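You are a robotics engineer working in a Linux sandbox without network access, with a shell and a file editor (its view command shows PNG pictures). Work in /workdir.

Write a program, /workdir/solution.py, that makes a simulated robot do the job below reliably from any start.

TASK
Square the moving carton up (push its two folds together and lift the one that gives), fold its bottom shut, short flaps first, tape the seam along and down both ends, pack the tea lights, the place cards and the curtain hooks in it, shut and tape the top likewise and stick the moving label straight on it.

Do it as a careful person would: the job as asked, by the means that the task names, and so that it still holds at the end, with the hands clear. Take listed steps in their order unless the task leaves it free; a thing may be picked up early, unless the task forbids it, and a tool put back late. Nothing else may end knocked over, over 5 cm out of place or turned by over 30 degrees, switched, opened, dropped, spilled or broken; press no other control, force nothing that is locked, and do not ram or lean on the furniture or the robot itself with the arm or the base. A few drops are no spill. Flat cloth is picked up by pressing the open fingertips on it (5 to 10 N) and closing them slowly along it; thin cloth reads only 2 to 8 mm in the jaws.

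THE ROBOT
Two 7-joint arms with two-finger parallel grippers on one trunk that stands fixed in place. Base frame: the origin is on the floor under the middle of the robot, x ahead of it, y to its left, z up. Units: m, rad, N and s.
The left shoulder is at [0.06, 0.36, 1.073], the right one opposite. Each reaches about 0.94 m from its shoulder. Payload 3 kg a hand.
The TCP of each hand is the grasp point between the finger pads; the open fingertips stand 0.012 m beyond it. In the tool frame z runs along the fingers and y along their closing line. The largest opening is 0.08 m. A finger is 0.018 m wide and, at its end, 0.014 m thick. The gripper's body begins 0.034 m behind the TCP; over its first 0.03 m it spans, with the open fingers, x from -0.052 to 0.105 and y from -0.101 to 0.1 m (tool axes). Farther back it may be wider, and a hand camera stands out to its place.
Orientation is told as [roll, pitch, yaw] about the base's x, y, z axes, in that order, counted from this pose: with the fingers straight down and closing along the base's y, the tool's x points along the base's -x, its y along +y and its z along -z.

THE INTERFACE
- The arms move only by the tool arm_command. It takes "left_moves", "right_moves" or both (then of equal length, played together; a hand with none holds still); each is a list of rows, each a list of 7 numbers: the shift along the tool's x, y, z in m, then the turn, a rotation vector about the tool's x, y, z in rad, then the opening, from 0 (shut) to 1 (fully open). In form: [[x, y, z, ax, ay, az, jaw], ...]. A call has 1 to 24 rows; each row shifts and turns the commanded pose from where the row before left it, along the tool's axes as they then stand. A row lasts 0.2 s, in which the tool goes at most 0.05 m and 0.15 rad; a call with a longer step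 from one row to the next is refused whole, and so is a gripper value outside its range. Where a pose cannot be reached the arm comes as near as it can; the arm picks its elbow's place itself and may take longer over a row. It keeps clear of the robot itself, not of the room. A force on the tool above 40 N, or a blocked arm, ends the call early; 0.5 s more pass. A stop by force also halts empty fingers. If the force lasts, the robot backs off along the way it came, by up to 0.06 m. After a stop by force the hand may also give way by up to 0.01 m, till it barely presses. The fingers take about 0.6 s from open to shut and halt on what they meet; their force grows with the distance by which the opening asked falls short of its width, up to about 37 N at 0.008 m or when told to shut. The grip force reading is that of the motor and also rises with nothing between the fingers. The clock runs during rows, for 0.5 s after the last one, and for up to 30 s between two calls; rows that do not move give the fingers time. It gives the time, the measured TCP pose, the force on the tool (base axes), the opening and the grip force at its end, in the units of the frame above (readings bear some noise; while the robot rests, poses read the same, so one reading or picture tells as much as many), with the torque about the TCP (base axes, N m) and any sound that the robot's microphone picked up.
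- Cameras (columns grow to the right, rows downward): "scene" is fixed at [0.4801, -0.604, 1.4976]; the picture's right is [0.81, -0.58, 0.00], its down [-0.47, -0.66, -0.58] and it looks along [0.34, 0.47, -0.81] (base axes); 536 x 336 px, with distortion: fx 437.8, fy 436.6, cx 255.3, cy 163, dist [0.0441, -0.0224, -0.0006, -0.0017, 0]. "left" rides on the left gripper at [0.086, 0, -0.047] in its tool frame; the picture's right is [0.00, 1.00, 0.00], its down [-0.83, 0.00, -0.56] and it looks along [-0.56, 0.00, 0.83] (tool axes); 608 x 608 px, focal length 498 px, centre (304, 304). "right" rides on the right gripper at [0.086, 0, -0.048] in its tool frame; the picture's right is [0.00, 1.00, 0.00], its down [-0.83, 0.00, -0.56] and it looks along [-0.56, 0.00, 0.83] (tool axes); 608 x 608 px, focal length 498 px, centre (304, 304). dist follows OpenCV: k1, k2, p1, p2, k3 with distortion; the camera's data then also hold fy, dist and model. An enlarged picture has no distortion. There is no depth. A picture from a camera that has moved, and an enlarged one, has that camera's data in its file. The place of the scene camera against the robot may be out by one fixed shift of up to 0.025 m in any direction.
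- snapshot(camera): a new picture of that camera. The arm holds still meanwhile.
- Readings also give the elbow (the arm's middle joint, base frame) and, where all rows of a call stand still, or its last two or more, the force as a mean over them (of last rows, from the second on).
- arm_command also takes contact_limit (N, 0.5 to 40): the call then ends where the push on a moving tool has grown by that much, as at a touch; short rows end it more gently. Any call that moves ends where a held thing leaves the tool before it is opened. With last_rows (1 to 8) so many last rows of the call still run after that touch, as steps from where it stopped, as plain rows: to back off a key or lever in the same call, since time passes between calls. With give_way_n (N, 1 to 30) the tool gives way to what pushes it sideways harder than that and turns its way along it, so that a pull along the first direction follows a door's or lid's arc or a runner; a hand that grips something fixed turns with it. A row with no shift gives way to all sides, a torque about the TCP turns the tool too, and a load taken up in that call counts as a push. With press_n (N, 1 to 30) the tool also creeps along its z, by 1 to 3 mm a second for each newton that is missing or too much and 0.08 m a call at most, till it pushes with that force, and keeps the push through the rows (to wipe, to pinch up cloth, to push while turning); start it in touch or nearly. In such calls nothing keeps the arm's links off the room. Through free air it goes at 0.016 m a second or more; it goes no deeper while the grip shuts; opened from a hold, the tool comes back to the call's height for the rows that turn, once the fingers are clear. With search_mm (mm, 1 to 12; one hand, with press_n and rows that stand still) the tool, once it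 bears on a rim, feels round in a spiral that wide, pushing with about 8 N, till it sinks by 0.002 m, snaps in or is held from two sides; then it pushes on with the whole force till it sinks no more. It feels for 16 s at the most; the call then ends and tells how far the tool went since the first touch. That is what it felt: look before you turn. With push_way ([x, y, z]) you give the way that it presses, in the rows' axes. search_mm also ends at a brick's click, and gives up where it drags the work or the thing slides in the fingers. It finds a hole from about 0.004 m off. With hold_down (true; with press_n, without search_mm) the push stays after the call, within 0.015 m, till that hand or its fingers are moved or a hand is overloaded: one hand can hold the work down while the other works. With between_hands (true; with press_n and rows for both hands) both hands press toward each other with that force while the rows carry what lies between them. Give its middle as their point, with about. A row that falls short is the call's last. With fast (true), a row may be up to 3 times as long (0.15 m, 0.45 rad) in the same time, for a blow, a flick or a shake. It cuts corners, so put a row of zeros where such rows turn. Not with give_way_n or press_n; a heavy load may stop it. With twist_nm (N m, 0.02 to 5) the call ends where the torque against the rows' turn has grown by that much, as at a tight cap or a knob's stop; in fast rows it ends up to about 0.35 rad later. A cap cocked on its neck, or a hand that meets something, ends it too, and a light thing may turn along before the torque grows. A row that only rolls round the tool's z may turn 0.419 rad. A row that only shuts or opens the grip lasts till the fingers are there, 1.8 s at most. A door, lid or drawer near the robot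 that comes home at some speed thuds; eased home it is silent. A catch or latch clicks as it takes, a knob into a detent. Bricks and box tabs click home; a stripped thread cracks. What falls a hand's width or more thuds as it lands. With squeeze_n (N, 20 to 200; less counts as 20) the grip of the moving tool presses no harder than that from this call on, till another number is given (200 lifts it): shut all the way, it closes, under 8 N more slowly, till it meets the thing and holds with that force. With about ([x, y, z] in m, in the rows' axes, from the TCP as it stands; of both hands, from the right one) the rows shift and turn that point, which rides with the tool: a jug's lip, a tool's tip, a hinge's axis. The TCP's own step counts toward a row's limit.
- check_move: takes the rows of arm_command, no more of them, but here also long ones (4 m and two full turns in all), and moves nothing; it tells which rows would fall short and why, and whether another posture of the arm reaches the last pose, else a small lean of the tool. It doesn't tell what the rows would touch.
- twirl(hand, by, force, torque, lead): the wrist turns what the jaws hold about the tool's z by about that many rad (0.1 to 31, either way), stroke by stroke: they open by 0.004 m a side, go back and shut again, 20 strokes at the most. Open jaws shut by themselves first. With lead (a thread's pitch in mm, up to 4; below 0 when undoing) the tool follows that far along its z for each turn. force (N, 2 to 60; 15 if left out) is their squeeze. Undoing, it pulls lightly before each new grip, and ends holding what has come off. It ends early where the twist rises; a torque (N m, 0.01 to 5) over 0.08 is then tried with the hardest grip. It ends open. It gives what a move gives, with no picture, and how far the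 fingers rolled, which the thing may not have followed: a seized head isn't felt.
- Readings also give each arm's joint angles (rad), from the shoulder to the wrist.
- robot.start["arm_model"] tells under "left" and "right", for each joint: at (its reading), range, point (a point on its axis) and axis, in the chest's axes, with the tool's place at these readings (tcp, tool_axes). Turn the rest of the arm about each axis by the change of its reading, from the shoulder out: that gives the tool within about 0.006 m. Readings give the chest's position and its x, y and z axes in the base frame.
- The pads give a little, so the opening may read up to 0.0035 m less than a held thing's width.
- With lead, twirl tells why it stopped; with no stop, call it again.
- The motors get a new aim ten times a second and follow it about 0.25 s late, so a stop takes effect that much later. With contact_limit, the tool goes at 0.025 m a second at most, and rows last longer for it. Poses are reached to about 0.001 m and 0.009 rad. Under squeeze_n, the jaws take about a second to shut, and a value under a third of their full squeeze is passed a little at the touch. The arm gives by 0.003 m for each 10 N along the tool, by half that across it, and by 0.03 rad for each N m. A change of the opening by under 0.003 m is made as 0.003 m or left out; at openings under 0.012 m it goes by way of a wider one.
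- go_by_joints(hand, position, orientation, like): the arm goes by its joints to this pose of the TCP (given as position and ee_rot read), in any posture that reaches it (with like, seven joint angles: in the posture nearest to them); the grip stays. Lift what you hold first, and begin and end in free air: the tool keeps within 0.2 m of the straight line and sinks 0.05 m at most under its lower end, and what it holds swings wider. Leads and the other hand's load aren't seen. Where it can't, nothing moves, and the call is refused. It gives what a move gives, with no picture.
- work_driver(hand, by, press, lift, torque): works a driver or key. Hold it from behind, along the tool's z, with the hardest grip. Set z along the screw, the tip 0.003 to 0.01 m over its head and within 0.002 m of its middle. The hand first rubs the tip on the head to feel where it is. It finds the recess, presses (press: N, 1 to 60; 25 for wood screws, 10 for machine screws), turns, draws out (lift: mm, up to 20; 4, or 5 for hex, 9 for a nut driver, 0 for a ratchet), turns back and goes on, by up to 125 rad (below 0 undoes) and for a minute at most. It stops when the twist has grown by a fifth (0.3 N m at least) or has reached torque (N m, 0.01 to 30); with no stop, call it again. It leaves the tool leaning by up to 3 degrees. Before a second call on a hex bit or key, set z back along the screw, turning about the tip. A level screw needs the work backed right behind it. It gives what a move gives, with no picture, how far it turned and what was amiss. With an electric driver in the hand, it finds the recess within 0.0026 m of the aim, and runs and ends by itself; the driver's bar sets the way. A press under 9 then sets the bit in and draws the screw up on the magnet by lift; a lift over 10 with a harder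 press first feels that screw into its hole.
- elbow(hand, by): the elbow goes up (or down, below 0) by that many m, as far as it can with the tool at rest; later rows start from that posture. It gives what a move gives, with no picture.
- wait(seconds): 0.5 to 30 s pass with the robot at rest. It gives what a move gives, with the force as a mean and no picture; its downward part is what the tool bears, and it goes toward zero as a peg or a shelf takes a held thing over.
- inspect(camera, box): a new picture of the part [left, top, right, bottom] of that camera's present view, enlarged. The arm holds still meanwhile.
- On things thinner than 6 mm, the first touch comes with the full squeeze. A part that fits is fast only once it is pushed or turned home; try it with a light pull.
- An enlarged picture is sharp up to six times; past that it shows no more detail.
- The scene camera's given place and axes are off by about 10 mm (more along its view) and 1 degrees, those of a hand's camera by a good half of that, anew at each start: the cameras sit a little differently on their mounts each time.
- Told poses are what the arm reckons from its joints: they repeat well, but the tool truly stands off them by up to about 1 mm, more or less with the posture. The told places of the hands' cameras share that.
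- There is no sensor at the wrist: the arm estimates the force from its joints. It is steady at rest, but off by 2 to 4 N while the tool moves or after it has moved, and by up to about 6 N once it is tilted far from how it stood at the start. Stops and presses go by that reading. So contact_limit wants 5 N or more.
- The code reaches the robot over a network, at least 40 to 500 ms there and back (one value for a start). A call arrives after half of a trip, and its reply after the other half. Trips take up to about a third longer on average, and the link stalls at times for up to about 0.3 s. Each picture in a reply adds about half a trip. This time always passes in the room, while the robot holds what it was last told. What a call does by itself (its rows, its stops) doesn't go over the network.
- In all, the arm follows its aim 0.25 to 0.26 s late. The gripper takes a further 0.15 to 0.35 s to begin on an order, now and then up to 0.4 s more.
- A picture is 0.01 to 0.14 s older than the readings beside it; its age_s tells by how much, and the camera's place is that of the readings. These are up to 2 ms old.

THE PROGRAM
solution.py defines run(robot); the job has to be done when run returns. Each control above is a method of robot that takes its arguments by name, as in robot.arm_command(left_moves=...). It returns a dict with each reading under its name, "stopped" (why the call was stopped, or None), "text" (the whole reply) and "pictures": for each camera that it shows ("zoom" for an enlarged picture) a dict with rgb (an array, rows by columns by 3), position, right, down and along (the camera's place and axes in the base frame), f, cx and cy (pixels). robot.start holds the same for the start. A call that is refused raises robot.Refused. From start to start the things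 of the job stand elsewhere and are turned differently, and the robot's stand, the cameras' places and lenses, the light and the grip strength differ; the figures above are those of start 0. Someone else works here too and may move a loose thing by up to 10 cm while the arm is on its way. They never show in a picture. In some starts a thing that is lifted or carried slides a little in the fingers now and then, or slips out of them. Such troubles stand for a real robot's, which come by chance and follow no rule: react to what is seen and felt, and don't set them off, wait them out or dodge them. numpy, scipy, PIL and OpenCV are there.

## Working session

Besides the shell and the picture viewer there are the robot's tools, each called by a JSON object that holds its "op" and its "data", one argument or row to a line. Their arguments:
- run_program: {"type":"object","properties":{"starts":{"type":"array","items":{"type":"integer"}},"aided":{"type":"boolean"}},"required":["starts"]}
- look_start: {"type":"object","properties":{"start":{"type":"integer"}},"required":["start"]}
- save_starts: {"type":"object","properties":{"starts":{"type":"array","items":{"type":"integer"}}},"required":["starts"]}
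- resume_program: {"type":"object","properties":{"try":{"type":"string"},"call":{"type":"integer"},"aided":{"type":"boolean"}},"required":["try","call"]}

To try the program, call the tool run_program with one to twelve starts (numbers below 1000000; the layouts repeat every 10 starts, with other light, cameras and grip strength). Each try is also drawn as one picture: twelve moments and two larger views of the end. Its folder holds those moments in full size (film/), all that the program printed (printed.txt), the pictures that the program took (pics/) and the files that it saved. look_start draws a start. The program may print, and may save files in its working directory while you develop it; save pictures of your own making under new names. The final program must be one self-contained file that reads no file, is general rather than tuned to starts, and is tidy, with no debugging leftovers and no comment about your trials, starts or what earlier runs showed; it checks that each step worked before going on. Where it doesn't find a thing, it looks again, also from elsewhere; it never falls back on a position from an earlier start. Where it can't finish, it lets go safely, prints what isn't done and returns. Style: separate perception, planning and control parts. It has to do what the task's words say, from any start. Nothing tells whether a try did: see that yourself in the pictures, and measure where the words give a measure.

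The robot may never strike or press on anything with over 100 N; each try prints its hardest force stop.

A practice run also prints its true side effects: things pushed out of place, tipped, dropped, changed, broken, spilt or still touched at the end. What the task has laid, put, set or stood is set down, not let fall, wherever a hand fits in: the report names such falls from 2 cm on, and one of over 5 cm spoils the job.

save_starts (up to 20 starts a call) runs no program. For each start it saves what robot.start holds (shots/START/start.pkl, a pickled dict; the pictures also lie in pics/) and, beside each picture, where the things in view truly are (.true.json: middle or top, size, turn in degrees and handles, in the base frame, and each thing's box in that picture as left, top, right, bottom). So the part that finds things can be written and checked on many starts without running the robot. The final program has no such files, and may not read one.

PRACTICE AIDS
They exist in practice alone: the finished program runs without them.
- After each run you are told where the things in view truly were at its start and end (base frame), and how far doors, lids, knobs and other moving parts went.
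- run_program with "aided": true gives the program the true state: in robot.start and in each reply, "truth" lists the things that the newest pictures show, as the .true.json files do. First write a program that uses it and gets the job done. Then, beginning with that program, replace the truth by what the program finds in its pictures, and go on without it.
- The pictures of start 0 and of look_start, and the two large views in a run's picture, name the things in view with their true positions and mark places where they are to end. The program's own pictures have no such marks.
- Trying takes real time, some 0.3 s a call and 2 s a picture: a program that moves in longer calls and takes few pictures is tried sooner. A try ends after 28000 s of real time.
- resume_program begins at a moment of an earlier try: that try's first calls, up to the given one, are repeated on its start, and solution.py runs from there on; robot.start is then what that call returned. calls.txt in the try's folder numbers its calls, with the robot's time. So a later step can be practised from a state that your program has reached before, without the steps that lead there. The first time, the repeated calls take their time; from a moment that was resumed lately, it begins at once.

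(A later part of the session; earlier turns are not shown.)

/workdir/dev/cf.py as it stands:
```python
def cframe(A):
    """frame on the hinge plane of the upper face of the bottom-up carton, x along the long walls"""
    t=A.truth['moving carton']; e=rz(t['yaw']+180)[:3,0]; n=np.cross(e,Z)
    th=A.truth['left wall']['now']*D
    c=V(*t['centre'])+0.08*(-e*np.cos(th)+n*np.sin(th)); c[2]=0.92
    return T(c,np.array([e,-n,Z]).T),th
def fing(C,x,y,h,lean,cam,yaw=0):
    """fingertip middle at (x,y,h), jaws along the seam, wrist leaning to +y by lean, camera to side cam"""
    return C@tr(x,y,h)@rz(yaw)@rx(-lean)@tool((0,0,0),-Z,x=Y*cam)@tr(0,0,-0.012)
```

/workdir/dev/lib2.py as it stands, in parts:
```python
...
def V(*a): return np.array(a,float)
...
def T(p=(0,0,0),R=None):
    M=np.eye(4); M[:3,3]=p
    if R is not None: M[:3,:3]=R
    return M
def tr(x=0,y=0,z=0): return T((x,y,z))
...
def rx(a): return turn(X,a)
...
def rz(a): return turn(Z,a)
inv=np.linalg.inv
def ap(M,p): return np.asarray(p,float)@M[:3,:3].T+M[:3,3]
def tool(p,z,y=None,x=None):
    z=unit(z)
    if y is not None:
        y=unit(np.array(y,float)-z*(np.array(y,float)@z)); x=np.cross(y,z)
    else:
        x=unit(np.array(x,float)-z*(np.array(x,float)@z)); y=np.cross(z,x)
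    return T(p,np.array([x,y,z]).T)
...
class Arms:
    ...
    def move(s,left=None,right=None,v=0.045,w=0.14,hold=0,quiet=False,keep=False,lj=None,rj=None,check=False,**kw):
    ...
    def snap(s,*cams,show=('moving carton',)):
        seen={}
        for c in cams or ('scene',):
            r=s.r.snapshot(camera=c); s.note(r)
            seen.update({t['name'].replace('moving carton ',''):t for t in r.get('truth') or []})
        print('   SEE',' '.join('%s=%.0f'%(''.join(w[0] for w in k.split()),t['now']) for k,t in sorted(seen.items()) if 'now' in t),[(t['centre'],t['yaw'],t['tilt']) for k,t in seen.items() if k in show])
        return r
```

View /workdir/start0/pics/000_scene.png

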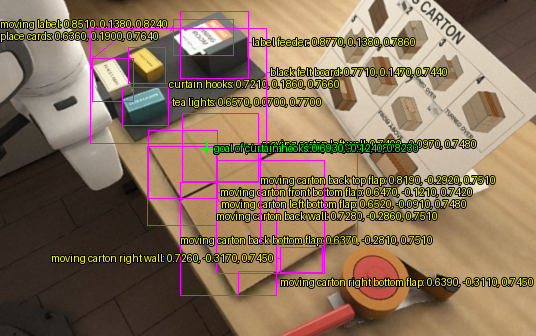

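```bash
cd /workdir && python3 -c "
import json,glob
d=json.load(open(sorted(glob.glob('shots/0/pics/*scene.true.json'))[0]))
for t in (d if isinstance(d,list) else d.get('things',d)):
    print({k:v for k,v in t.items() if k!='box'})
" ; cat runs/025_start10/printed.txt | tail -40; ls runs/025_start10; sed -n '/def gunpose/,/^def run/p' runs/016_start0/solution.py
```

```text
{'name': 'moving carton', 'centre': [0.738, -0.127, 0.742], 'size': [0.22, 0.101, 0.004], 'yaw': -94.0, 'tilt': 0, 'foot_top_z': [0.74, 0.743]}
{'name': 'tea lights', 'centre': [0.657, 0.07, 0.77], 'size': [0.082, 0.042, 0.042], 'yaw': -7.0, 'tilt': 0, 'foot_top_z': [0.749, 0.791]}
{'name': 'moving carton inside', 'top': [0.693, -0.124, 0.823], 'size': [0.208, 0.148], 'yaw': -94.0}
{'name': 'place cards', 'centre': [0.636, 0.19, 0.764], 'size': [0.095, 0.052, 0.03], 'yaw': -93.0, 'tilt': 0, 'foot_top_z': [0.749, 0.779]}
{'name': 'curtain hooks', 'centre': [0.721, 0.186, 0.766], 'size': [0.075, 0.045, 0.034], 'yaw': -84.0, 'tilt': 0, 'foot_top_z': [0.749, 0.783]}
{'name': 'moving label', 'centre': [0.851, 0.138, 0.824], 'size': [0.076, 0.114, 0.0], 'yaw': -89.0, 'tilt': 0, 'foot_top_z': [0.823, 0.825]}
{'name': 'moving carton back bottom flap', 'centre': [0.637, -0.281, 0.751], 'handles': [[0.602, -0.314, 0.751]], 'moves': 'turns', 'axis': [-0.06, -1.0, 0.0], 'pivot': [0.677, -0.283, 0.751], 'now': 0.0, 'shut_open': [90.0, 0.0]}
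{'name': 'moving carton front bottom flap', 'centre': [0.647, -0.121, 0.742], 'handles': [[0.617, -0.084, 0.742]], 'moves': 'turns', 'axis': [0.06, 1.0, 0.0], 'pivot': [0.687, -0.124, 0.742], 'now': 0.0, 'shut_open': [90.0, 0.0]}
{'name': 'moving carton left bottom flap', 'centre': [0.652, -0.091, 0.748], 'handles': [[0.619, -0.115, 0.749]], 'moves': 'turns', 'axis': [-0.06, -1.0, 0.03], 'pivot': [0.693, -0.094, 0.748], 'now': 0.0, 'shut_open': [90.0, 0.0]}
{'name': 'moving carton right bottom flap', 'centre': [0.639, -0.311, 0.745], 'handles': [[0.608, -0.283, 0.744]], 'moves': 'turns', 'axis': [0.06, 1.0, -0.03], 'pivot': [0.679, -0.314, 0.745], 'now': -0.0, 'shut_open': [90.0, 0.0]}
{'name': 'moving carton back wall', 'centre': [0.728, -0.286, 0.751], 'moves': 'turns', 'axis': [-1.0, 0.06, 0.0], 'pivot': [0.721, -0.396, 0.749], 'now': 178.0, 'shut_open': [90.0, 0.0]}
{'name': 'moving carton left wall', 'centre': [0.74, -0.097, 0.748], 'moves': 'turns', 'axis': [-1.0, 0.06, 0.0], 'pivot': [0.735, -0.177, 0.749], 'now': 2.0, 'shut_open': [90.0, 0.0]}
{'name': 'moving carton right wall', 'centre': [0.726, -0.317, 0.745], 'moves': 'turns', 'axis': [-1.0, 0.06, 0.0], 'pivot': [0.731, -0.237, 0.743], 'now': 2.0, 'shut_open': [90.0, 0.0]}
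{'name': 'black felt board', 'centre': [0.771, 0.147, 0.744], 'size': [0.26, 0.35, 0.009], 'yaw': -89.0, 'tilt': 0, 'foot_top_z': [0.74, 0.749]}
{'name': 'label feeder', 'centre': [0.877, 0.138, 0.786], 'size': [0.12, 0.118, 0.075], 'yaw': -89.0, 'tilt': 0, 'foot_top_z': [0.749, 0.824]}
{'name': 'moving carton back top flap', 'centre': [0.819, -0.292, 0.751], 'handles': [[0.851, -0.294, 0.751]], 'moves': 'turns', 'axis': [0.06, 1.0, 0.0], 'pivot': [0.778, -0.29, 0.751], 'now': 0.0, 'shut_open': [90.0, 0.0]}
   SEE bbf=-0 btf=1 bw=92 fbf=-1 ftf=0 lbf=60 ltf=-0 lw=88 rbf=-0 rw=88 [([0.712, -0.109, 0.871], 171.0, 90)]
128 r [ 0.664 -0.188  0.945] e [1 0 1] 0.3° F [1.2, 0.7, 4.6] T [-0.11, -0.05, 0.21] g 0.0
   SEE bbf=-2 btf=2 bw=91 fbf=-1 ftf=1 lbf=60 lw=89 rbf=82 rtf=0 rw=89 [([0.708, -0.11, 0.871], 171.0, 90)]
132 r [ 0.621 -0.182  0.927] e [-1 -1  0] 0.4° F [-0.7, 0.3, 4.5] T [0.01, -0.11, 0.02] g 0.0
   SEE bbf=-2 btf=1 bw=90 fbf=-1 ftf=1 lbf=66 lw=90 rbf=96 rtf=-0 rw=90 [([0.661, -0.103, 0.871], 174.0, 90)]
   SEE bbf=-2 btf=1 bw=90 fbf=-1 lbf=60 ltf=0 lw=90 rbf=49 rtf=-0 rw=90 [([0.663, -0.103, 0.871], 174.0, 90)]
142 l [ 0.663 -0.117  1.015] e [2 1 1] 0.4° F [-0.6, 4.3, 5.4] T [-0.12, -0.05, 0.02] g 0.08
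   SEE bbf=-2 bw=91 fbf=4 ftf=-0 lbf=60 ltf=0 lw=89 rbf=49 rtf=-0 rw=89 [([0.662, -0.115, 0.871], 174.0, 90)]
144 l [ 0.662 -0.135  1.014] e [2 1 8] 0.4° F [-0.3, 6.2, 14.0] T [-0.07, 0.25, -0.11] g 0.08
   SEE bbf=-2 bw=90 fbf=4 ftf=-9 lbf=60 ltf=0 lw=90 rbf=49 rtf=-0 rw=90 [([0.661, -0.132, 0.871], 174.0, 90)]
146 l [ 0.661 -0.153  1.011] e [ 4  4 21] 0.6° F [-4.0, 13.2, 34.7] T [0.04, 0.31, -0.05] g 0.08
   SEE bbf=-2 bw=90 fbf=4 ftf=-19 lbf=60 ltf=1 lw=90 rbf=49 rtf=-0 rw=90 [([0.661, -0.15, 0.867], 174.0, 90)]
   NOTE ['stopped in row 2 (left hand): the force on the tool passed its limit at 46 N (the readings are from after the stop); the commanded']
147 l [ 0.662 -0.157  1.015] e [ 6 14 48] 1.0° F [1.1, -0.8, 9.7] T [0.2, 0.21, -0.06] g 0.0798
   SEE bbf=-1 bw=91 fbf=2 ftf=-8 lbf=60 ltf=0 lw=89 rbf=49 rtf=-0 rw=89 [([0.661, -0.156, 0.871], 174.0, 90)]
calls.txt
film
film.png
pics
printed.txt
solution.py
def gunpose(roller,psi,s):
    s=unit(s); w=np.cross(Z,s); hd=s*np.cos((psi-9.5)*D)+Z*np.sin((psi-9.5)*D)
    v=-hd; return T(roller,np.array([np.cross(v,w),v,w]).T)
def run(robot):
```

```bash
cd /workdir && cat runs/024_start10/printed.txt | cut -c1-200; tail -12 runs/023_start10/printed.txt | cut -c1-200; sed -n 75,100p runs/024_start10/calls.txt | cut -c1-150; cat runs/022_start10/printed.txt | grep SEE | cut -c1-200
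```

```text
   SEE bbf=-0 btf=1 bw=93 fbf=0 ftf=-0 lbf=41 ltf=0 lw=87 rbf=-0 rtf=-0 rw=87 [([0.715, -0.109, 0.872], 172.0, 90)]
109 r [ 0.733 -0.189  0.941] e [ 0 -1 -3] 0.3° F [0.1, -0.1, 3.8] T [0.09, -0.13, 0.22] g 0.0
   SEE bbf=-2 btf=0 bw=92 fbf=-1 ftf=1 lbf=86 ltf=-0 lw=88 rbf=-0 rtf=0 rw=88 [([0.719, -0.108, 0.871], 172.0, 90)]
   SEE bbf=-2 btf=0 bw=93 fbf=-1 ftf=1 lbf=48 ltf=-0 lw=87 rbf=-0 rtf=0 rw=87 [([0.71, -0.106, 0.871], 172.0, 90)]
112 r [ 0.773 -0.193  0.939] e [0 1 1] 0.4° F [-1.4, 1.1, 3.1] T [0.21, 0.06, 0.11] g 0.0
   SEE bbf=-2 btf=0 bw=92 fbf=-1 ftf=1 lbf=84 ltf=-0 lw=88 rbf=-0 rtf=0 rw=88 [([0.71, -0.106, 0.872], 172.0, 90)]
114 r [ 0.774 -0.193  0.93 ] e [0 0 4] 0.3° F [-2.0, 0.6, 8.3] T [0.02, -0.2, 0.15] g 0.0
   SEE bbf=-2 btf=0 bw=92 fbf=-1 ftf=1 lbf=98 ltf=-0 lw=88 rbf=-0 rtf=0 rw=88 [([0.711, -0.106, 0.872], 172.0, 90)]
116 r [ 0.776 -0.194  0.927] e [1 0 9] 1.4° F [-3.2, 1.8, 18.4] T [-0.81, 0.0, 0.14] g 0.0
   SEE bbf=0 btf=0 bw=92 fbf=-1 ftf=1 lbf=106 ltf=-0 lw=88 rbf=-0 rtf=0 rw=88 [([0.713, -0.106, 0.873], 172.0, 90)]
117 r [ 0.777 -0.194  0.926] e [ 0  0 13] 2.3° F [-3.4, 2.8, 24.5] T [-1.41, 0.31, 0.06] g 0.0 q [-0.1  0.7  0.3  1.5  0.4  0.8  1.6]
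   SEE bbf=1 btf=1 bw=92 fbf=-1 ftf=0 lbf=109 ltf=-0 lw=88 rbf=-0 rtf=0 rw=88 [([0.714, -0.107, 0.873], 171.0, 90)]
119 r [ 0.77  -0.199  1.026] e [  0  -5 -15] 2.4° F [2.1, 0.5, -0.9] T [0.07, 0.11, 0.27] g 0.0 q [-0.2  0.6  0.3  1.5  0.4  1.   1.6]
   SEE bbf=-0 btf=1 bw=92 fbf=-1 ftf=0 lbf=60 ltf=-0 lw=88 rbf=-0 rtf=0 rw=88 [([0.712, -0.109, 0.871], 171.0, 90)]
120 r [ 0.674 -0.184  1.034] e [ 87 -14  17] 15.4° F [2.3, 1.3, 0.3] T [-0.04, 0.21, 0.13] g 0.0 q [-0.   0.3  0.3  1.9  0.2  0.9  1.8]
123 r [ 0.729 -0.184  1.008] e [87 -5 19] 15.3° F [-0.8, -0.2, -0.9] T [0.06, -0.18, 0.19] g 0.0 q [-0.1  0.5  0.4  1.6  0.1  1.   1.9]
126 r [ 0.669 -0.181  0.986] e [ 4 -3 42] 18.5° F [2.7, 1.0, -1.1] T [0.08, 0.23, 0.1] g 0.0 q [-0.4  0.4  0.7  1.9 -0.1  0.8  2. ]
   SEE bbf=-0 btf=1 bw=92 fbf=-1 ftf=0 lbf=60 ltf=-0 lw=88 rbf=-0 rtf=0 rw=88 [([0.712, -0.109, 0.871], 171.0, 90)]
   NOTE ['stopped in row 6 (right hand): the force on the tool passed its limit at 40 N (the readings are from after the stop); the commande']
128 r [ 0.617 -0.17   0.977] e [1 1 6] 0.5° F [3.1, 1.7, 1.4] T [-0.12, 0.02, 0.24] g 0.0093
   SEE bbf=-0 btf=1 bw=92 fbf=-1 ftf=0 lbf=60 ltf=-0 lw=88 rbf=-1 rtf=0 rw=88 [([0.711, -0.109, 0.871], 172.0, 90)]
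131 r [ 0.627 -0.174  0.948] e [ 3 -2 10] 2.1° F [5.1, 0.1, 23.1] T [-1.13, 0.28, 0.22] g 0.0 q [-0.6  0.4  0.9  2.2  0.3  0.5  1.7]
   SEE bbf=0 btf=2 bw=92 fbf=-1 ftf=-0 lbf=74 ltf=-0 lw=88 rbf=58 rtf=0 rw=88 [([0.672, -0.103, 0.894], 172.0, 90)]
132 r [ 0.629 -0.176  0.944] e [ 6 -4 17] 4.3° F [10.8, 0.5, 35.7] T [-2.41, 0.7, 0.65] g 0.0 q [-0.6  0.4  0.9  2.2  0.2  0.5  1.7]
   SEE bbf=2 btf=2 bw=91 fbf=-1 ftf=-0 lbf=75 ltf=-0 lw=89 rbf=61 rtf=0 rw=89 [([0.67, -0.103, 0.894], 173.0, 90)]
   NOTE ['stopped in row 2 (right hand): the force on the tool passed its limit at 44 N (the readings are from after the stop); the commande']
134 r [ 0.63  -0.177  0.945] e [ 8 -6 26] 5.5° F [1.5, 0.8, 4.4] T [-0.2, 0.07, 0.27] g 0.0 q [-0.6  0.4  0.8  2.2  0.2  0.6  1.7]
   SEE bbf=1 btf=3 bw=91 fbf=-1 ftf=1 lbf=72 ltf=-0 lw=89 rbf=60 rtf=0 rw=89 [([0.669, -0.102, 0.892], 173.0, 90)]
   NOTE ['stopped in row 5 (right hand): the force on the tool passed its limit at 46 N (the readings are from after the stop); the commande']
135 r [ 0.631 -0.177  0.943] e [10 -6 30] 6.1° F [2.1, 1.4, 5.7] T [-0.17, 0.19, 0.2] g 0.0 q [-0.5  0.4  0.8  2.2  0.2  0.6  1.7]
   SEE bbf=1 btf=3 bw=91 fbf=-1 ftf=2 lbf=72 ltf=-0 lw=89 rbf=61 rtf=0 rw=89 [([0.667, -0.101, 0.891], 175.0, 90)]
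   SEE bbf=0 btf=1 bw=92 fbf=-1 ftf=2 lbf=60 ltf=-0 lw=88 rbf=26 rtf=-0 rw=88 [([0.684, -0.102, 0.871], 175.0, 90)]
   SEE bbf=0 btf=1 bw=84 fbf=0 ftf=0 lbf=0 ltf=0 lw=96 rbf=-0 rtf=-0 rw=96 [([0.609, -0.154, 0.871], -137.0, 90)]
   SEE bbf=-0 btf=-0 bw=93 fbf=0 lbf=0 ltf=0 lw=87 rbf=-0 rtf=-0 rw=87 [([0.717, -0.108, 0.871], 172.0, 90)]
98 r [ 0.811 -0.202  1.012] e [0 0 0] 0.2° F [0.8, 0.1, 1.4] T [0.12, 0.05, 0.21] g 0.0
99 r [ 0.811 -0.202  1.011] e [0 0 1] 0.2° F [0.6, 0.3, 2.5] T [0.1, -0.01, 0.18] g 0.0
101 r [ 0.811 -0.202  1.011] e [0 0 3] 0.2° F [0.6, 0.3, 4.6] T [0.1, -0.01, 0.18] g 0.0
102 r [ 0.791 -0.199  1.009] e [0 0 3] 0.2° F [5.4, 2.0, 3.5] T [-0.11, 0.18, 0.16] g 0.0
   SEE bbf=-0 btf=0 bw=93 fbf=0 ftf=0 lbf=12 ltf=0 lw=87 rbf=-0 rw=87 [([0.714, -0.108, 0.871], 172.0, 90)]
104 r [ 0.773 -0.196  1.003] e [0 1 5] 0.2° F [5.3, 1.6, 5.2] T [-0.12, 0.27, -0.01] g 0.0
   SEE bbf=-0 btf=1 bw=93 fbf=0 ftf=0 lbf=26 ltf=0 lw=87 rbf=-0 rw=87 [([0.714, -0.108, 0.871], 172.0, 90)]
106 r [ 0.756 -0.193  0.992] e [-1  1  5] 0.2° F [-0.1, 1.4, 9.4] T [0.07, 0.11, 0.09] g 0.0
   SEE bbf=-0 btf=1 bw=93 fbf=0 ftf=-0 lbf=41 ltf=0 lw=87 rbf=-0 rw=87 [([0.715, -0.109, 0.872], 172.0, 90)]
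75 115.9 s snapshot
76 116.1 s snapshot
77 117.3 s arm_command
78 117.4 s snapshot
79 117.5 s snapshot
80 118.8 s arm_command
81 118.9 s snapshot
82 119.0 s snapshot
83 120.2 s arm_command
84 123.2 s arm_command
85 126.0 s arm_command
86 126.1 s snapshot
87 126.2 s snapshot
88 128.3 s arm_command
89 128.4 s snapshot
90 128.5 s snapshot
91 130.6 s arm_command
92 130.7 s snapshot
93 130.8 s snapshot
94 132.3 s arm_command
95 132.3 s snapshot
96 132.5 s snapshot
97 133.5 s arm_command
98 133.6 s snapshot
99 133.7 s snapshot
100 135.1 s arm_command
   SEE bbf=0 btf=0 bw=93 fbf=0 ftf=0 lbf=0 ltf=0 lw=87 rbf=-0 [([0.734, -0.153, 0.887], -96.0, 38)]
   SEE bbf=0 btf=0 bw=86 fbf=0 lbf=0 ltf=0 lw=94 rbf=-0 rtf=-0 rw=94 [([0.622, -0.153, 0.913], -133.0, 75)]
   SEE bbf=0 btf=-0 bw=82 fbf=0 ftf=0 lbf=0 ltf=0 lw=98 rbf=-0 rw=98 [([0.605, -0.157, 0.873], -136.0, 90)]
   SEE bbf=0 btf=-0 bw=48 fbf=0 ftf=-0 lbf=0 ltf=0 lw=132 rbf=-0 [([0.591, -0.186, 0.871], -146.0, 90)]
   SEE bbf=0 btf=1 bw=45 fbf=0 ftf=-0 lbf=0 ltf=0 lw=135 rbf=-0 [([0.595, -0.187, 0.871], -149.0, 90)]
   SEE bbf=0 btf=1 bw=45 fbf=0 ftf=0 lbf=0 ltf=0 lw=135 rbf=-0 [([0.598, -0.183, 0.872], -151.0, 90)]
   SEE bbf=0 btf=1 bw=84 fbf=0 ftf=0 lbf=0 ltf=0 lw=96 rbf=-0 rw=96 [([0.609, -0.154, 0.871], -137.0, 90)]
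   SEE bbf=0 btf=1 bw=84 fbf=0 ftf=0 lbf=0 ltf=0 lw=96 rbf=-0 rw=96 [([0.609, -0.154, 0.871], -137.0, 90)]
```

```bash
cd /workdir && cat > dev/e3.py <<'EOF'
def run(robot):
    A=Arms(robot); A.snap('left')
    C,th=cframe(A)
    for k,t in A.truth.items():
        if 'pivot' in t: print(k,ap(inv(C),t['pivot']),ap(inv(C),t['centre']),t['now'])
    A.move(left=tool((0.6,0.2,1.1),-Z,x=-X),quiet=True)
    sg=-1
    P=lambda s,h: fing(C,sg*(0.11-s),0,h+0.004,-25,1)
    arc=lambda b: P(0.078*np.sin(b*D),0.078*np.cos(b*D)+0.002*np.sin(b*D))
    A.move(right=[P(0.2,0.11),P(0,0.11),P(0,0.087)],quiet=True); A.move(right=[arc(b) for b in range(0,91,5)],v=0.01,keep=True,hold=2); A.snap('right')
    A.move(right=P(0.11,0.085),quiet=True); A.move(rj=1,hold=2,quiet=True); A.snap('right')
    C,th=cframe(A)
    A.move(right=P(0.11,0.002),v=0.01,hold=2); A.snap('right')
    Lp=lambda r,b,lean=80: fing(C,-0.04,0.081-r*np.sin(b*D)+0.002*np.cos(b*D),0.002+r*np.cos(b*D)+0.011*np.sin(b*D),lean,1)
    A.move(left=[tr(0,0.08,0.12)@Lp(0.05,0),tr(0,0.02,0)@Lp(0.05,0)],lj=0,check=True); A.snap('right')
    for a in (15,30,45):
        A.move(left=[Lp(0.05,b) for b in (a-15,a-10,a-5,a)],v=0.008,hold=2,keep=True); A.snap('right')
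        if A.last['stopped']: break
    A.snap('scene')
EOF
cat dev/lib2.py dev/cf.py dev/e3.py > solution.py
```

```text
(no output)
```

{"op": "resume_program", "data": {
  "try": "runs/024_start10",
  "call": 82,
  "aided": true
}}

```text
start 10: the program ran to its end; ended at 145 s after 20 calls; force stops 0; side effects: moving carton left bottom is still touched; moving carton right bottom is still touched; moving carton front bottom is still touched; picture: runs/026_start10/film.png
truly, at the start (base frame, m): moving carton middle [0.738, -0.127, 0.742], turned -94.0 degrees; tea lights middle [0.657, 0.07, 0.77], turned -7.0 degrees; moving carton inside top [0.693, -0.124, 0.823], turned -94.0 degrees; place cards middle [0.636, 0.19, 0.764], turned -93.0 degrees; curtain hooks middle [0.721, 0.186, 0.766], turned -84.0 degrees; moving label middle [0.851, 0.138, 0.824], turned -89.0 degrees; moving carton back bottom flap middle [0.637, -0.281, 0.751], turned to 0.0 degrees (shut 90.0, open 0.0); moving carton back wall middle [0.728, -0.286, 0.751], turned to 178.0 degrees (shut 90.0, open 0.0); moving carton front bottom flap middle [0.647, -0.121, 0.742], turned to 0.0 degrees (shut 90.0, open 0.0); black felt board middle [0.771, 0.147, 0.744], turned -89.0 degrees; moving carton back top flap middle [0.819, -0.292, 0.751], turned to 0.0 degrees (shut 90.0, open 0.0); moving carton left bottom flap middle [0.652, -0.091, 0.748], turned to 0.0 degrees (shut 90.0, open 0.0); moving carton left wall middle [0.74, -0.097, 0.748], turned to 2.0 degrees (shut 90.0, open 0.0); red tape gun middle [0.749, -0.506, 0.769], turned -11.0 degrees; moving carton front top flap middle [0.829, -0.132, 0.742], turned to 0.0 degrees (shut 90.0, open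 0.0); moving carton left top flap middle [0.827, -0.102, 0.748], turned to 0.0 degrees (shut 90.0, open 0.0)
truly, at the end (base frame, m): moving carton middle [0.742, -0.138, 0.871], turned 172.0 degrees; tea lights middle [0.643, 0.1, 0.77], turned 42.0 degrees; moving carton inside top [0.73, -0.219, 0.916], turned 172.0 degrees; place cards middle [0.635, 0.191, 0.764], turned -93.0 degrees; curtain hooks middle [0.721, 0.186, 0.766], turned -84.0 degrees; moving label middle [0.851, 0.138, 0.824], turned -89.0 degrees; moving carton front bottom flap middle [0.74, -0.146, 0.962], turned to 10.3 degrees (shut 90.0, open 0.0); moving carton right bottom flap middle [0.656, -0.21, 0.921], turned to 85.8 degrees (shut 90.0, open 0.0); moving carton left bottom flap middle [0.798, -0.228, 0.92], turned to 86.9 degrees (shut 90.0, open 0.0); moving carton back bottom flap middle [0.713, -0.3, 0.962], turned to -1.4 degrees (shut 90.0, open 0.0); moving carton right wall middle [0.616, -0.203, 0.871], turned to 87.9 degrees (shut 90.0, open 0.0); moving carton back wall middle [0.713, -0.299, 0.871], turned to 92.1 degrees (shut 90.0, open 0.0); moving carton left wall middle [0.838, -0.235, 0.871], turned to 87.9 degrees (shut 90.0, open 0.0); moving carton front top flap middle [0.742, -0.135, 0.78], turned to -3.2 degrees (shut 90.0, open 0.0); moving carton right top flap middle [0.617, -0.202, 0.784], turned to -0.0 degrees (shut 90.0, open 0.0); moving carton back top flap middle [0.714, -0.293, 0.78], turned to 8.2 degrees (shut 90.0, open 0.0)
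truly, parts that move: moving carton back bottom flap turns from 90 (shut) to 0 (open) degrees: 0 at the start, -3.6 to 0 on the way, -1.4 at the end; moving carton back wall turns from 90 (shut) to 0 (open) degrees: 178 at the start, 91.4 to 178 on the way, 92.1 at the end; moving carton front bottom flap turns from 90 (shut) to 0 (open) degrees: 0 at the start, -0.7 to 10.3 on the way, 10.3 at the end; moving carton back top flap turns from 90 (shut) to 0 (open) degrees: 0 at the start, 0 to 8.2 on the way, 8.2 at the end; moving carton left bottom flap turns from 90 (shut) to 0 (open) degrees: 0 at the start, 0 to 87 on the way, 86.9 at the end; moving carton left wall turns from 90 (shut) to 0 (open) degrees: 2 at the start, 2 to 88.6 on the way, 87.9 at the end; moving carton front top flap turns from 90 (shut) to 0 (open) degrees: 0 at the start, -3.2 to 0.8 on the way, -3.2 at the end; moving carton left top flap turns from 90 (shut) to 0 (open) degrees: 0 at the start, 0 to 0 on the way, -0 at the end
   SEE bbf=-0 btf=1 bw=92 fbf=-1 ftf=0 lbf=60 ltf=-0 lw=88 rbf=-0 rw=88 [([0.712, -0.109, 0.871], 171.0, 90)]
left bottom flap [ 0.112 -0.002 -0.002] [ 0.078 -0.     0.019] 59.9
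front bottom flap [0.003 0.08  0.002] [0.003 0.08  0.043] -0.7
back bottom flap [-0.002 -0.084  0.002] [-0.002 -0.084  0.043] -0.4
left wall [ 0.108 -0.082 -0.049] [ 0.112 -0.002 -0.049] 87.8
back wall [-0.112 -0.082 -0.049] [-0.002 -0.084 -0.049] 92.2
right bottom flap [-0.112 -0.002 -0.002] [-0.112 -0.002  0.039] -0.0
right wall [-0.107  0.078 -0.049] [-0.111 -0.003 -0.049] 87.8
left top flap [ 0.112 -0.002 -0.095] [ 0.112 -0.002 -0.136] -0.0
front top flap [ 0.003  0.08  -0.099] [ 0.003  0.08  -0.14 ] 0.2
back top flap [-0.002 -0.084 -0.099] [-0.003 -0.083 -0.14 ] 1.1
128 r [ 0.664 -0.188  0.938] e [0 0 1] 0.5° F [0.5, 0.9, 4.9] T [-0.16, -0.04, 0.24] g 0.0
   SEE bbf=-4 btf=1 bw=91 fbf=-1 ftf=1 lbf=60 lw=89 rbf=88 rtf=-0 rw=89 [([0.707, -0.108, 0.871], 171.0, 90)]
   SEE bbf=-1 btf=1 bw=91 fbf=-1 ftf=1 lbf=60 lw=89 rbf=44 rtf=-0 rw=89 [([0.73, -0.113, 0.871], 171.0, 90)]
134 r [ 0.714 -0.196  0.94 ] e [0 0 3] 0.4° F [-2.2, 1.1, 6.5] T [-0.11, -0.01, 0.14] g 0.0794
   SEE bbf=-2 btf=1 bw=92 fbf=-1 ftf=1 lbf=86 lw=88 rbf=86 rtf=-0 rw=88 [([0.744, -0.117, 0.871], 170.0, 90)]
   CHECK every row is in reach
139 l [ 0.692 -0.071  0.974] e [1 1 0] 0.4° F [-0.1, -0.1, 0.4] T [0.07, 0.06, -0.22] g 0.0
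   SEE bbf=-2 btf=2 bw=92 fbf=-1 ftf=1 lbf=87 lw=88 rbf=86 rtf=-0 rw=88 [([0.745, -0.118, 0.871], 170.0, 90)]
141 l [ 0.69  -0.103  0.974] e [ 1  2 -1] 0.5° F [-0.3, 2.6, 0.2] T [0.15, 0.1, -0.19] g 0.0
   SEE bbf=-2 btf=3 bw=92 fbf=6 ftf=1 lbf=87 lw=88 rbf=86 rtf=-0 rw=88 [([0.745, -0.121, 0.872], 170.0, 90)]
143 l [ 0.688 -0.114  0.973] e [1 3 0] 0.5° F [1.0, 6.2, 3.8] T [0.24, 0.09, -0.27] g 0.0
   SEE bbf=-2 btf=5 bw=92 fbf=10 ftf=-0 lbf=87 lw=88 rbf=86 rtf=-0 rw=88 [([0.743, -0.128, 0.871], 171.0, 90)]
145 l [ 0.687 -0.125  0.969] e [2 2 2] 0.5° F [1.8, 4.7, 7.2] T [0.32, -0.02, -0.28] g 0.0
   SEE bbf=-1 btf=8 bw=92 fbf=10 ftf=-3 lbf=87 lw=88 rbf=86 rtf=-0 rw=88 [([0.742, -0.138, 0.871], 172.0, 90)]
   SEE bbf=-1 btf=8 bw=92 fbf=10 ftf=-3 lbf=87 lw=88 rbf=86 rtf=-0 rw=88 [([0.742, -0.138, 0.871], 172.0, 90)]
```

```bash
cd /workdir && cat > dev/cf.py <<'EOF'
def cframe(A):
    """frame on the hinge plane of the upper face of the bottom-up carton, x along the long walls"""
    t=A.truth['moving carton']; e=rz(t['yaw']+180)[:3,0]; n=np.cross(e,Z)
    th=A.truth['left wall']['now']*D
    c=V(*t['centre'])+0.082*(-e*np.cos(th)+n*np.sin(th)); c[2]=0.92
    return T(c,np.array([e,-n,Z]).T),th
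def fing(C,x,y,h,lean,cam,yaw=0):
    """fingertip middle at (x,y,h), jaws along the seam, wrist leaning to +y by lean, camera to side cam"""
    return C@tr(x,y,h)@rz(yaw)@rx(-lean)@tool((0,0,0),-Z,x=Y*cam)@tr(0,0,-0.012)
EOF
cat > dev/e3.py <<'EOF'
def run(robot):
    A=Arms(robot); A.snap('left')
    C,th=cframe(A)
    A.move(left=tool((0.6,0.2,1.1),-Z,x=-X),quiet=True)
    sg=-1
    P=lambda s,h: fing(C,sg*(0.111-s),0,h+0.004,-25,1)
    arc=lambda b: P(0.078*np.sin(b*D),0.078*np.cos(b*D)+0.002*np.sin(b*D))
    A.move(right=[P(0.2,0.11),P(0,0.11),P(0,0.087)],quiet=True); A.move(right=[arc(b) for b in range(0,101,5)],v=0.01,keep=True,hold=10); A.snap('right')
    A.move(right=[P(0.08,0.03),P(0.08,0.07),P(0.11,0.085)],quiet=True); A.move(rj=1,hold=2,quiet=True); A.snap('right')
    C,th=cframe(A)
    A.move(right=P(0.111,-0.007),v=0.01,hold=2); A.snap('right')
    C,th=cframe(A)
    Lp=lambda r,b,lean=80: fing(C,-0.04,0.083-r*np.sin(b*D)+0.002*np.cos(b*D),0.002+r*np.cos(b*D)+0.011*np.sin(b*D),lean,1)
    A.move(left=[tr(0,0.08,0.12)@Lp(0.05,0),tr(0,0.02,0)@Lp(0.05,0)],lj=0)
    for a in (15,30,45):
        A.move(left=[Lp(0.05,b) for b in (a-15,a-10,a-5,a)],v=0.008,hold=2,keep=True); A.snap('right')
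        if A.last['stopped']: break
    A.snap('scene')
EOF
cat dev/lib2.py dev/cf.py dev/e3.py > solution.py
```

```text
(no output)
```

{"op": "resume_program", "data": {
  "try": "runs/024_start10",
  "call": 82,
  "aided": true
}}

```text
start 10: the program ran to its end; ended at 148 s after 19 calls; force stops 0; side effects: moving carton left bottom is still touched; moving carton right bottom is still touched; moving carton front bottom is still touched; picture: runs/027_start10/film.png
truly, at the start (base frame, m): moving carton middle [0.738, -0.127, 0.742], turned -94.0 degrees; tea lights middle [0.657, 0.07, 0.77], turned -7.0 degrees; moving carton inside top [0.693, -0.124, 0.823], turned -94.0 degrees; place cards middle [0.636, 0.19, 0.764], turned -93.0 degrees; curtain hooks middle [0.721, 0.186, 0.766], turned -84.0 degrees; moving label middle [0.851, 0.138, 0.824], turned -89.0 degrees; moving carton back bottom flap middle [0.637, -0.281, 0.751], turned to 0.0 degrees (shut 90.0, open 0.0); moving carton back wall middle [0.728, -0.286, 0.751], turned to 178.0 degrees (shut 90.0, open 0.0); moving carton front bottom flap middle [0.647, -0.121, 0.742], turned to 0.0 degrees (shut 90.0, open 0.0); black felt board middle [0.771, 0.147, 0.744], turned -89.0 degrees; moving carton back top flap middle [0.819, -0.292, 0.751], turned to 0.0 degrees (shut 90.0, open 0.0); moving carton left bottom flap middle [0.652, -0.091, 0.748], turned to 0.0 degrees (shut 90.0, open 0.0); moving carton left wall middle [0.74, -0.097, 0.748], turned to 2.0 degrees (shut 90.0, open 0.0); red tape gun middle [0.749, -0.506, 0.769], turned -11.0 degrees; moving carton front top flap middle [0.829, -0.132, 0.742], turned to 0.0 degrees (shut 90.0, open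 0.0); moving carton left top flap middle [0.827, -0.102, 0.748], turned to 0.0 degrees (shut 90.0, open 0.0)
truly, at the end (base frame, m): moving carton middle [0.688, -0.13, 0.871], turned 176.0 degrees; tea lights middle [0.643, 0.1, 0.77], turned 42.0 degrees; moving carton inside top [0.682, -0.212, 0.916], turned 176.0 degrees; place cards middle [0.635, 0.191, 0.764], turned -93.0 degrees; curtain hooks middle [0.721, 0.186, 0.766], turned -84.0 degrees; moving label middle [0.851, 0.138, 0.824], turned -89.0 degrees; moving carton front bottom flap middle [0.687, -0.14, 0.961], turned to 14.2 degrees (shut 90.0, open 0.0); moving carton left bottom flap middle [0.75, -0.215, 0.914], turned to 95.6 degrees (shut 90.0, open 0.0); moving carton right bottom flap middle [0.608, -0.208, 0.915], turned to 94.0 degrees (shut 90.0, open 0.0); moving carton back bottom flap middle [0.67, -0.294, 0.962], turned to -1.4 degrees (shut 90.0, open 0.0); moving carton back wall middle [0.67, -0.293, 0.871], turned to 92.4 degrees (shut 90.0, open 0.0); moving carton left wall middle [0.791, -0.219, 0.871], turned to 87.6 degrees (shut 90.0, open 0.0); moving carton right wall middle [0.567, -0.204, 0.871], turned to 87.6 degrees (shut 90.0, open 0.0); moving carton front top flap middle [0.688, -0.128, 0.78], turned to -3.0 degrees (shut 90.0, open 0.0); moving carton back top flap middle [0.671, -0.287, 0.78], turned to 7.7 degrees (shut 90.0, open 0.0); moving carton left top flap middle [0.791, -0.219, 0.784], turned to -0.0 degrees (shut 90.0, open 0.0)
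truly, parts that move: moving carton back bottom flap turns from 90 (shut) to 0 (open) degrees: 0 at the start, -3.6 to 0 on the way, -1.4 at the end; moving carton back wall turns from 90 (shut) to 0 (open) degrees: 178 at the start, 90 to 178 on the way, 92.4 at the end; moving carton front bottom flap turns from 90 (shut) to 0 (open) degrees: 0 at the start, -0.7 to 14.2 on the way, 14.2 at the end; moving carton back top flap turns from 90 (shut) to 0 (open) degrees: 0 at the start, 0 to 7.7 on the way, 7.7 at the end; moving carton left bottom flap turns from 90 (shut) to 0 (open) degrees: 0 at the start, 0 to 96.2 on the way, 95.6 at the end; moving carton left wall turns from 90 (shut) to 0 (open) degrees: 2 at the start, 2 to 90 on the way, 87.6 at the end; moving carton front top flap turns from 90 (shut) to 0 (open) degrees: 0 at the start, -3 to 0.8 on the way, -3 at the end; moving carton left top flap turns from 90 (shut) to 0 (open) degrees: 0 at the start, 0 to 0 on the way, -0 at the end
   SEE bbf=-0 btf=1 bw=92 fbf=-1 ftf=0 lbf=60 ltf=-0 lw=88 rbf=-0 rw=88 [([0.712, -0.109, 0.871], 171.0, 90)]
131 r [ 0.662 -0.19   0.925] e [ 0 -1  2] 0.5° F [2.6, 1.2, 5.3] T [-0.08, 0.0, 0.29] g 0.0
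   SEE bbf=-2 btf=4 bw=90 fbf=-1 ftf=1 lbf=68 lw=90 rbf=98 rtf=-0 rw=90 [([0.703, -0.112, 0.871], 171.0, 90)]
   SEE bbf=-2 btf=2 bw=90 fbf=-1 ftf=1 lbf=60 ltf=-0 lw=90 rbf=54 rw=90 [([0.705, -0.112, 0.871], 171.0, 90)]
137 r [ 0.692 -0.198  0.93 ] e [1 0 2] 0.4° F [3.8, 0.5, 6.6] T [-0.14, 0.06, 0.23] g 0.0795
   SEE bbf=-4 btf=2 bw=90 fbf=-1 ftf=1 lbf=95 ltf=-0 lw=90 rbf=93 rw=90 [([0.691, -0.112, 0.871], 172.0, 90)]
141 l [ 0.653 -0.073  0.974] e [ 0 -1  0] 0.3° F [1.0, -0.5, 3.4] T [0.54, 0.05, -0.3] g 0.0
144 l [ 0.651 -0.104  0.974] e [ 0  0 -1] 0.4° F [1.8, 3.6, -0.3] T [0.17, 0.15, -0.32] g 0.0
   SEE bbf=-2 btf=3 bw=91 fbf=8 ftf=1 lbf=96 ltf=-0 lw=89 rbf=94 rw=89 [([0.69, -0.115, 0.872], 173.0, 90)]
146 l [ 0.65  -0.115  0.974] e [1 2 1] 0.2° F [0.7, 6.5, 3.5] T [0.22, 0.12, -0.45] g 0.0
   SEE bbf=-2 btf=4 bw=92 fbf=10 ftf=0 lbf=96 ltf=-0 lw=88 rbf=94 rw=88 [([0.689, -0.123, 0.871], 176.0, 90)]
148 l [ 0.649 -0.125  0.971] e [1 2 3] 0.2° F [2.0, 7.4, 10.5] T [0.24, 0.08, -0.4] g 0.0
   SEE bbf=-1 btf=8 bw=92 fbf=14 ftf=-3 lbf=96 ltf=-0 lw=88 rbf=94 rw=88 [([0.688, -0.13, 0.871], 176.0, 90)]
   SEE bbf=-1 btf=8 bw=92 fbf=14 ftf=-3 lbf=96 ltf=-0 lw=88 rbf=94 rw=88 [([0.688, -0.13, 0.871], 176.0, 90)]
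```

```bash
cd /workdir && sed -n 80,104p runs/027_start10/calls.txt | tr '\n' ';'; python3 dev/show.py 500 3 last -5 -4 -3 -2 -1
```

```text
80 118.8 s arm_command;81 118.9 s snapshot;82 119.0 s snapshot;83 119.2 s snapshot;84 121.2 s arm_command;85 123.3 s arm_command;86 128.7 s arm_command;87 130.7 s arm_command;88 130.8 s snapshot;89 132.2 s arm_command;90 134.0 s arm_command;91 134.1 s snapshot;92 137.1 s arm_command;93 137.2 s snapshot;94 141.4 s arm_command;95 143.6 s arm_command;96 143.7 s snapshot;97 145.6 s arm_command;98 145.7 s snapshot;99 147.5 s arm_command;100 147.6 s snapshot;101 147.7 s snapshot;/workdir/runs/027_start10 (1500, 1000)
```

View /workdir/v/a.png

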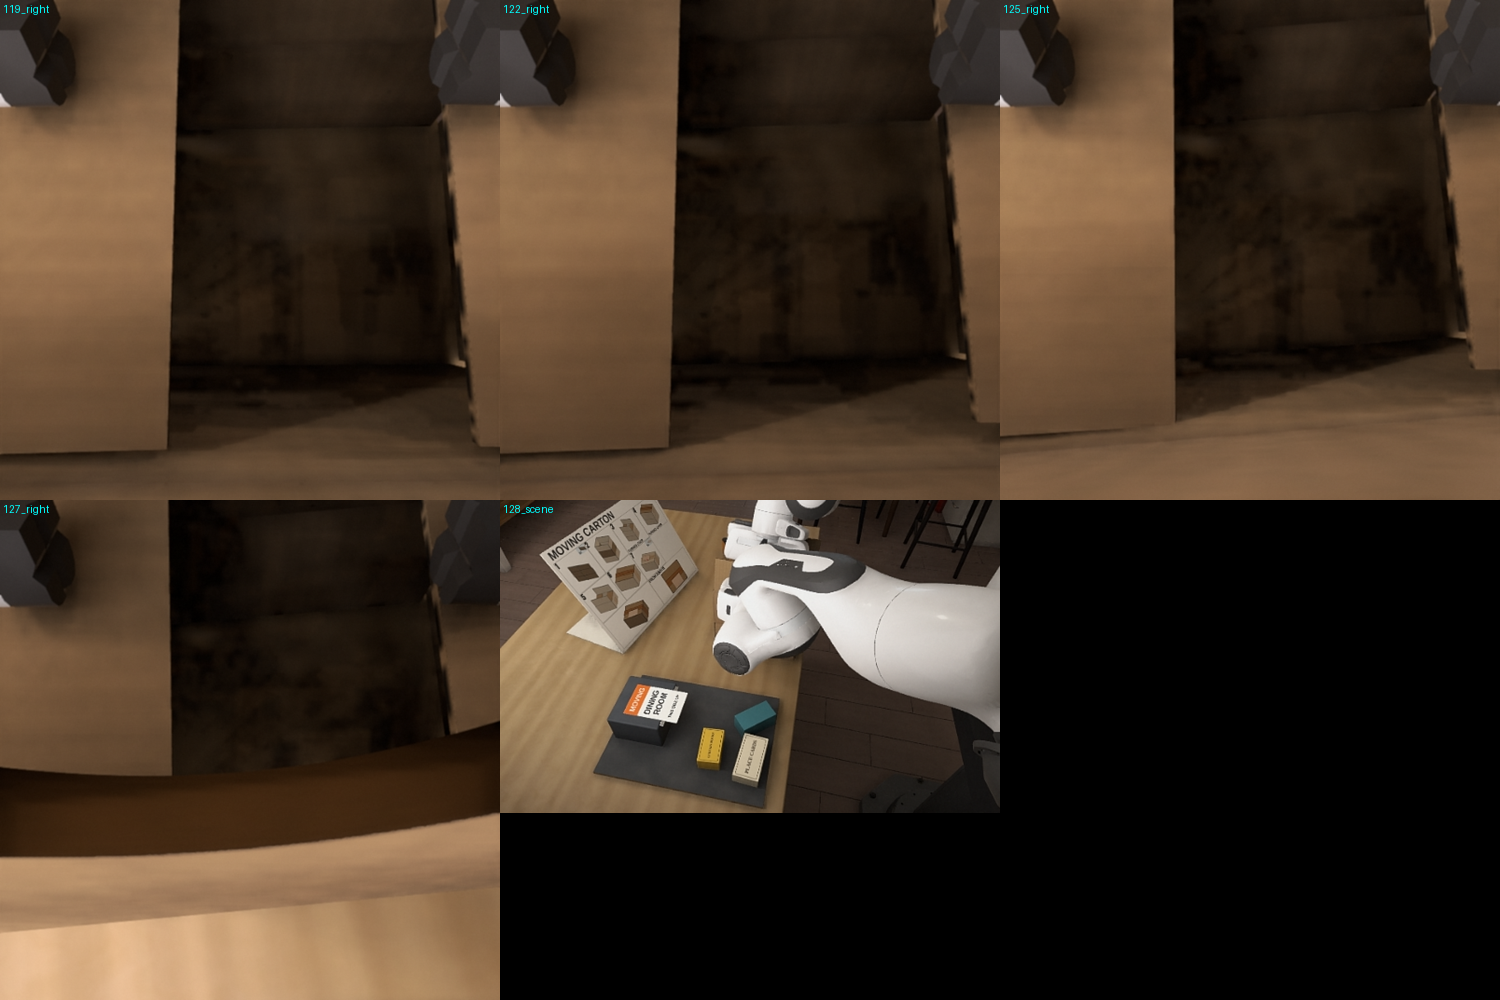

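```bash
cd /workdir && cat > dev/e3.py <<'EOF'
def run(robot):
    A=Arms(robot); A.snap('right')
    C,th=cframe(A)
    A.move(right=fing(C,0,-0.008,-0.001,-28,1),v=0.01,hold=2); A.snap('right')
    C,th=cframe(A)
    Lp=lambda r,b,lean=80: fing(C,-0.05,0.083-r*np.sin(b*D)+0.002*np.cos(b*D),0.002+r*np.cos(b*D)+0.011*np.sin(b*D),lean,1)
    A.move(left=[tr(0,0.08,0.12)@Lp(0.072,0),tr(0,0.02,0)@Lp(0.072,0)],lj=0)
    for a in (10,20,30,40):
        A.move(left=[Lp(0.072,b) for b in (a-10,a-5,a)],v=0.008,hold=2,keep=True); A.snap('right')
        if A.last['stopped']: break
EOF
cat dev/lib2.py dev/cf.py dev/e3.py > solution.py
```

```text
(no output)
```

{"op": "resume_program", "data": {
  "try": "runs/027_start10",
  "call": 93,
  "aided": true
}}

```text
start 10: the program ran to its end; ended at 151 s after 12 calls; force stops 0; side effects: moving carton left bottom is still touched; moving carton right bottom is still touched; moving carton front bottom is still touched; picture: runs/028_start10/film.png
truly, at the start (base frame, m): moving carton middle [0.738, -0.127, 0.742], turned -94.0 degrees; tea lights middle [0.657, 0.07, 0.77], turned -7.0 degrees; moving carton inside top [0.693, -0.124, 0.823], turned -94.0 degrees; place cards middle [0.636, 0.19, 0.764], turned -93.0 degrees; curtain hooks middle [0.721, 0.186, 0.766], turned -84.0 degrees; moving label middle [0.851, 0.138, 0.824], turned -89.0 degrees; moving carton back bottom flap middle [0.637, -0.281, 0.751], turned to 0.0 degrees (shut 90.0, open 0.0); moving carton back wall middle [0.728, -0.286, 0.751], turned to 178.0 degrees (shut 90.0, open 0.0); moving carton front bottom flap middle [0.647, -0.121, 0.742], turned to 0.0 degrees (shut 90.0, open 0.0); black felt board middle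 [0.771, 0.147, 0.744], turned -89.0 degrees; moving carton back top flap middle [0.819, -0.292, 0.751], turned to 0.0 degrees (shut 90.0, open 0.0); moving carton left bottom flap middle [0.652, -0.091, 0.748], turned to 0.0 degrees (shut 90.0, open 0.0); moving carton left wall middle [0.74, -0.097, 0.748], turned to 2.0 degrees (shut 90.0, open 0.0); red tape gun middle [0.749, -0.506, 0.769], turned -11.0 degrees; moving carton front top flap middle [0.829, -0.132, 0.742], turned to 0.0 degrees (shut 90.0, open 0.0); moving carton left top flap middle [0.827, -0.102, 0.748], turned to 0.0 degrees (shut 90.0, open 0.0)
truly, at the end (base frame, m): moving carton middle [0.671, -0.132, 0.871], turned 178.0 degrees; tea lights middle [0.643, 0.1, 0.77], turned 42.0 degrees; moving carton inside top [0.668, -0.214, 0.916], turned 178.0 degrees; place cards middle [0.635, 0.191, 0.764], turned -93.0 degrees; curtain hooks middle [0.721, 0.186, 0.766], turned -84.0 degrees; moving label middle [0.851, 0.138, 0.824], turned -89.0 degrees; moving carton front bottom flap middle [0.671, -0.15, 0.959], turned to 25.6 degrees (shut 90.0, open 0.0); moving carton left bottom flap middle [0.736, -0.215, 0.913], turned to 96.4 degrees (shut 90.0, open 0.0); moving carton right bottom flap middle [0.593, -0.213, 0.914], turned to 95.1 degrees (shut 90.0, open 0.0); moving carton back bottom flap middle [0.658, -0.297, 0.962], turned to -1.3 degrees (shut 90.0, open 0.0); moving carton back wall middle [0.658, -0.296, 0.871], turned to 92.4 degrees (shut 90.0, open 0.0); moving carton left wall middle [0.777, -0.218, 0.871], turned to 87.6 degrees (shut 90.0, open 0.0); moving carton right wall middle [0.553, -0.21, 0.871], turned to 87.6 degrees (shut 90.0, open 0.0); moving carton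 front top flap middle [0.671, -0.132, 0.78], turned to 0.4 degrees (shut 90.0, open 0.0); moving carton back top flap middle [0.659, -0.291, 0.78], turned to 5.8 degrees (shut 90.0, open 0.0); moving carton left top flap middle [0.777, -0.218, 0.784], turned to -0.0 degrees (shut 90.0, open 0.0)
truly, parts that move: moving carton back bottom flap turns from 90 (shut) to 0 (open) degrees: 0 at the start, -6.7 to 0 on the way, -1.3 at the end; moving carton back wall turns from 90 (shut) to 0 (open) degrees: 178 at the start, 90 to 178 on the way, 92.4 at the end; moving carton front bottom flap turns from 90 (shut) to 0 (open) degrees: 0 at the start, -0.7 to 25.6 on the way, 25.6 at the end; moving carton back top flap turns from 90 (shut) to 0 (open) degrees: 0 at the start, 0 to 6 on the way, 5.8 at the end; moving carton left bottom flap turns from 90 (shut) to 0 (open) degrees: 0 at the start, 0 to 96.9 on the way, 96.4 at the end; moving carton left wall turns from 90 (shut) to 0 (open) degrees: 2 at the start, 2 to 90 on the way, 87.6 at the end; moving carton front top flap turns from 90 (shut) to 0 (open) degrees: 0 at the start, 0 to 0.8 on the way, 0.4 at the end; moving carton left top flap turns from 90 (shut) to 0 (open) degrees: 0 at the start, 0 to 0 on the way, -0 at the end
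   SEE bbf=-4 btf=2 bw=90 fbf=-1 ftf=1 lbf=95 ltf=-0 lw=90 rbf=93 rw=90 [([0.691, -0.112, 0.871], 172.0, 90)]
139 r [ 0.678 -0.207  0.929] e [1 0 0] 0.7° F [4.9, 2.6, 6.5] T [-0.32, 0.16, 0.24] g 0.0798
   SEE bbf=-7 btf=5 bw=90 fbf=-1 ftf=1 lbf=95 ltf=-0 lw=90 rbf=94 rw=90 [([0.675, -0.121, 0.871], 173.0, 90)]
143 l [ 0.627 -0.081  0.997] e [-1 -1  1] 0.2° F [0.9, -0.7, 0.6] T [0.14, 0.19, -0.37] g 0.0
145 l [ 0.626 -0.112  0.997] e [0 1 0] 0.1° F [1.8, 5.2, 1.7] T [0.08, 0.08, -0.43] g 0.0
   SEE bbf=-6 btf=5 bw=90 fbf=8 ftf=1 lbf=96 ltf=-0 lw=90 rbf=95 rw=90 [([0.674, -0.121, 0.872], 173.0, 90)]
147 l [ 0.624 -0.124  0.997] e [0 1 1] 0.0° F [1.1, 5.2, 4.1] T [0.46, 0.11, -0.37] g 0.0
   SEE bbf=-2 btf=5 bw=92 fbf=11 ftf=1 lbf=97 ltf=-0 lw=88 rbf=95 rw=88 [([0.673, -0.127, 0.873], 176.0, 91)]
149 l [ 0.623 -0.135  0.994] e [0 1 2] 0.1° F [-0.4, 6.2, 3.4] T [0.11, 0.06, -0.3] g 0.0
   SEE bbf=-1 btf=6 bw=92 fbf=15 ftf=0 lbf=96 ltf=-0 lw=88 rbf=95 rw=88 [([0.671, -0.133, 0.871], 178.0, 90)]
150 l [ 0.622 -0.146  0.99 ] e [1 1 4] 0.3° F [2.1, 3.2, 8.4] T [0.16, 0.08, -0.39] g 0.0
   SEE bbf=-1 btf=6 bw=92 fbf=26 ftf=0 lbf=96 ltf=-0 lw=88 rbf=95 rw=88 [([0.671, -0.132, 0.871], 178.0, 90)]
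```

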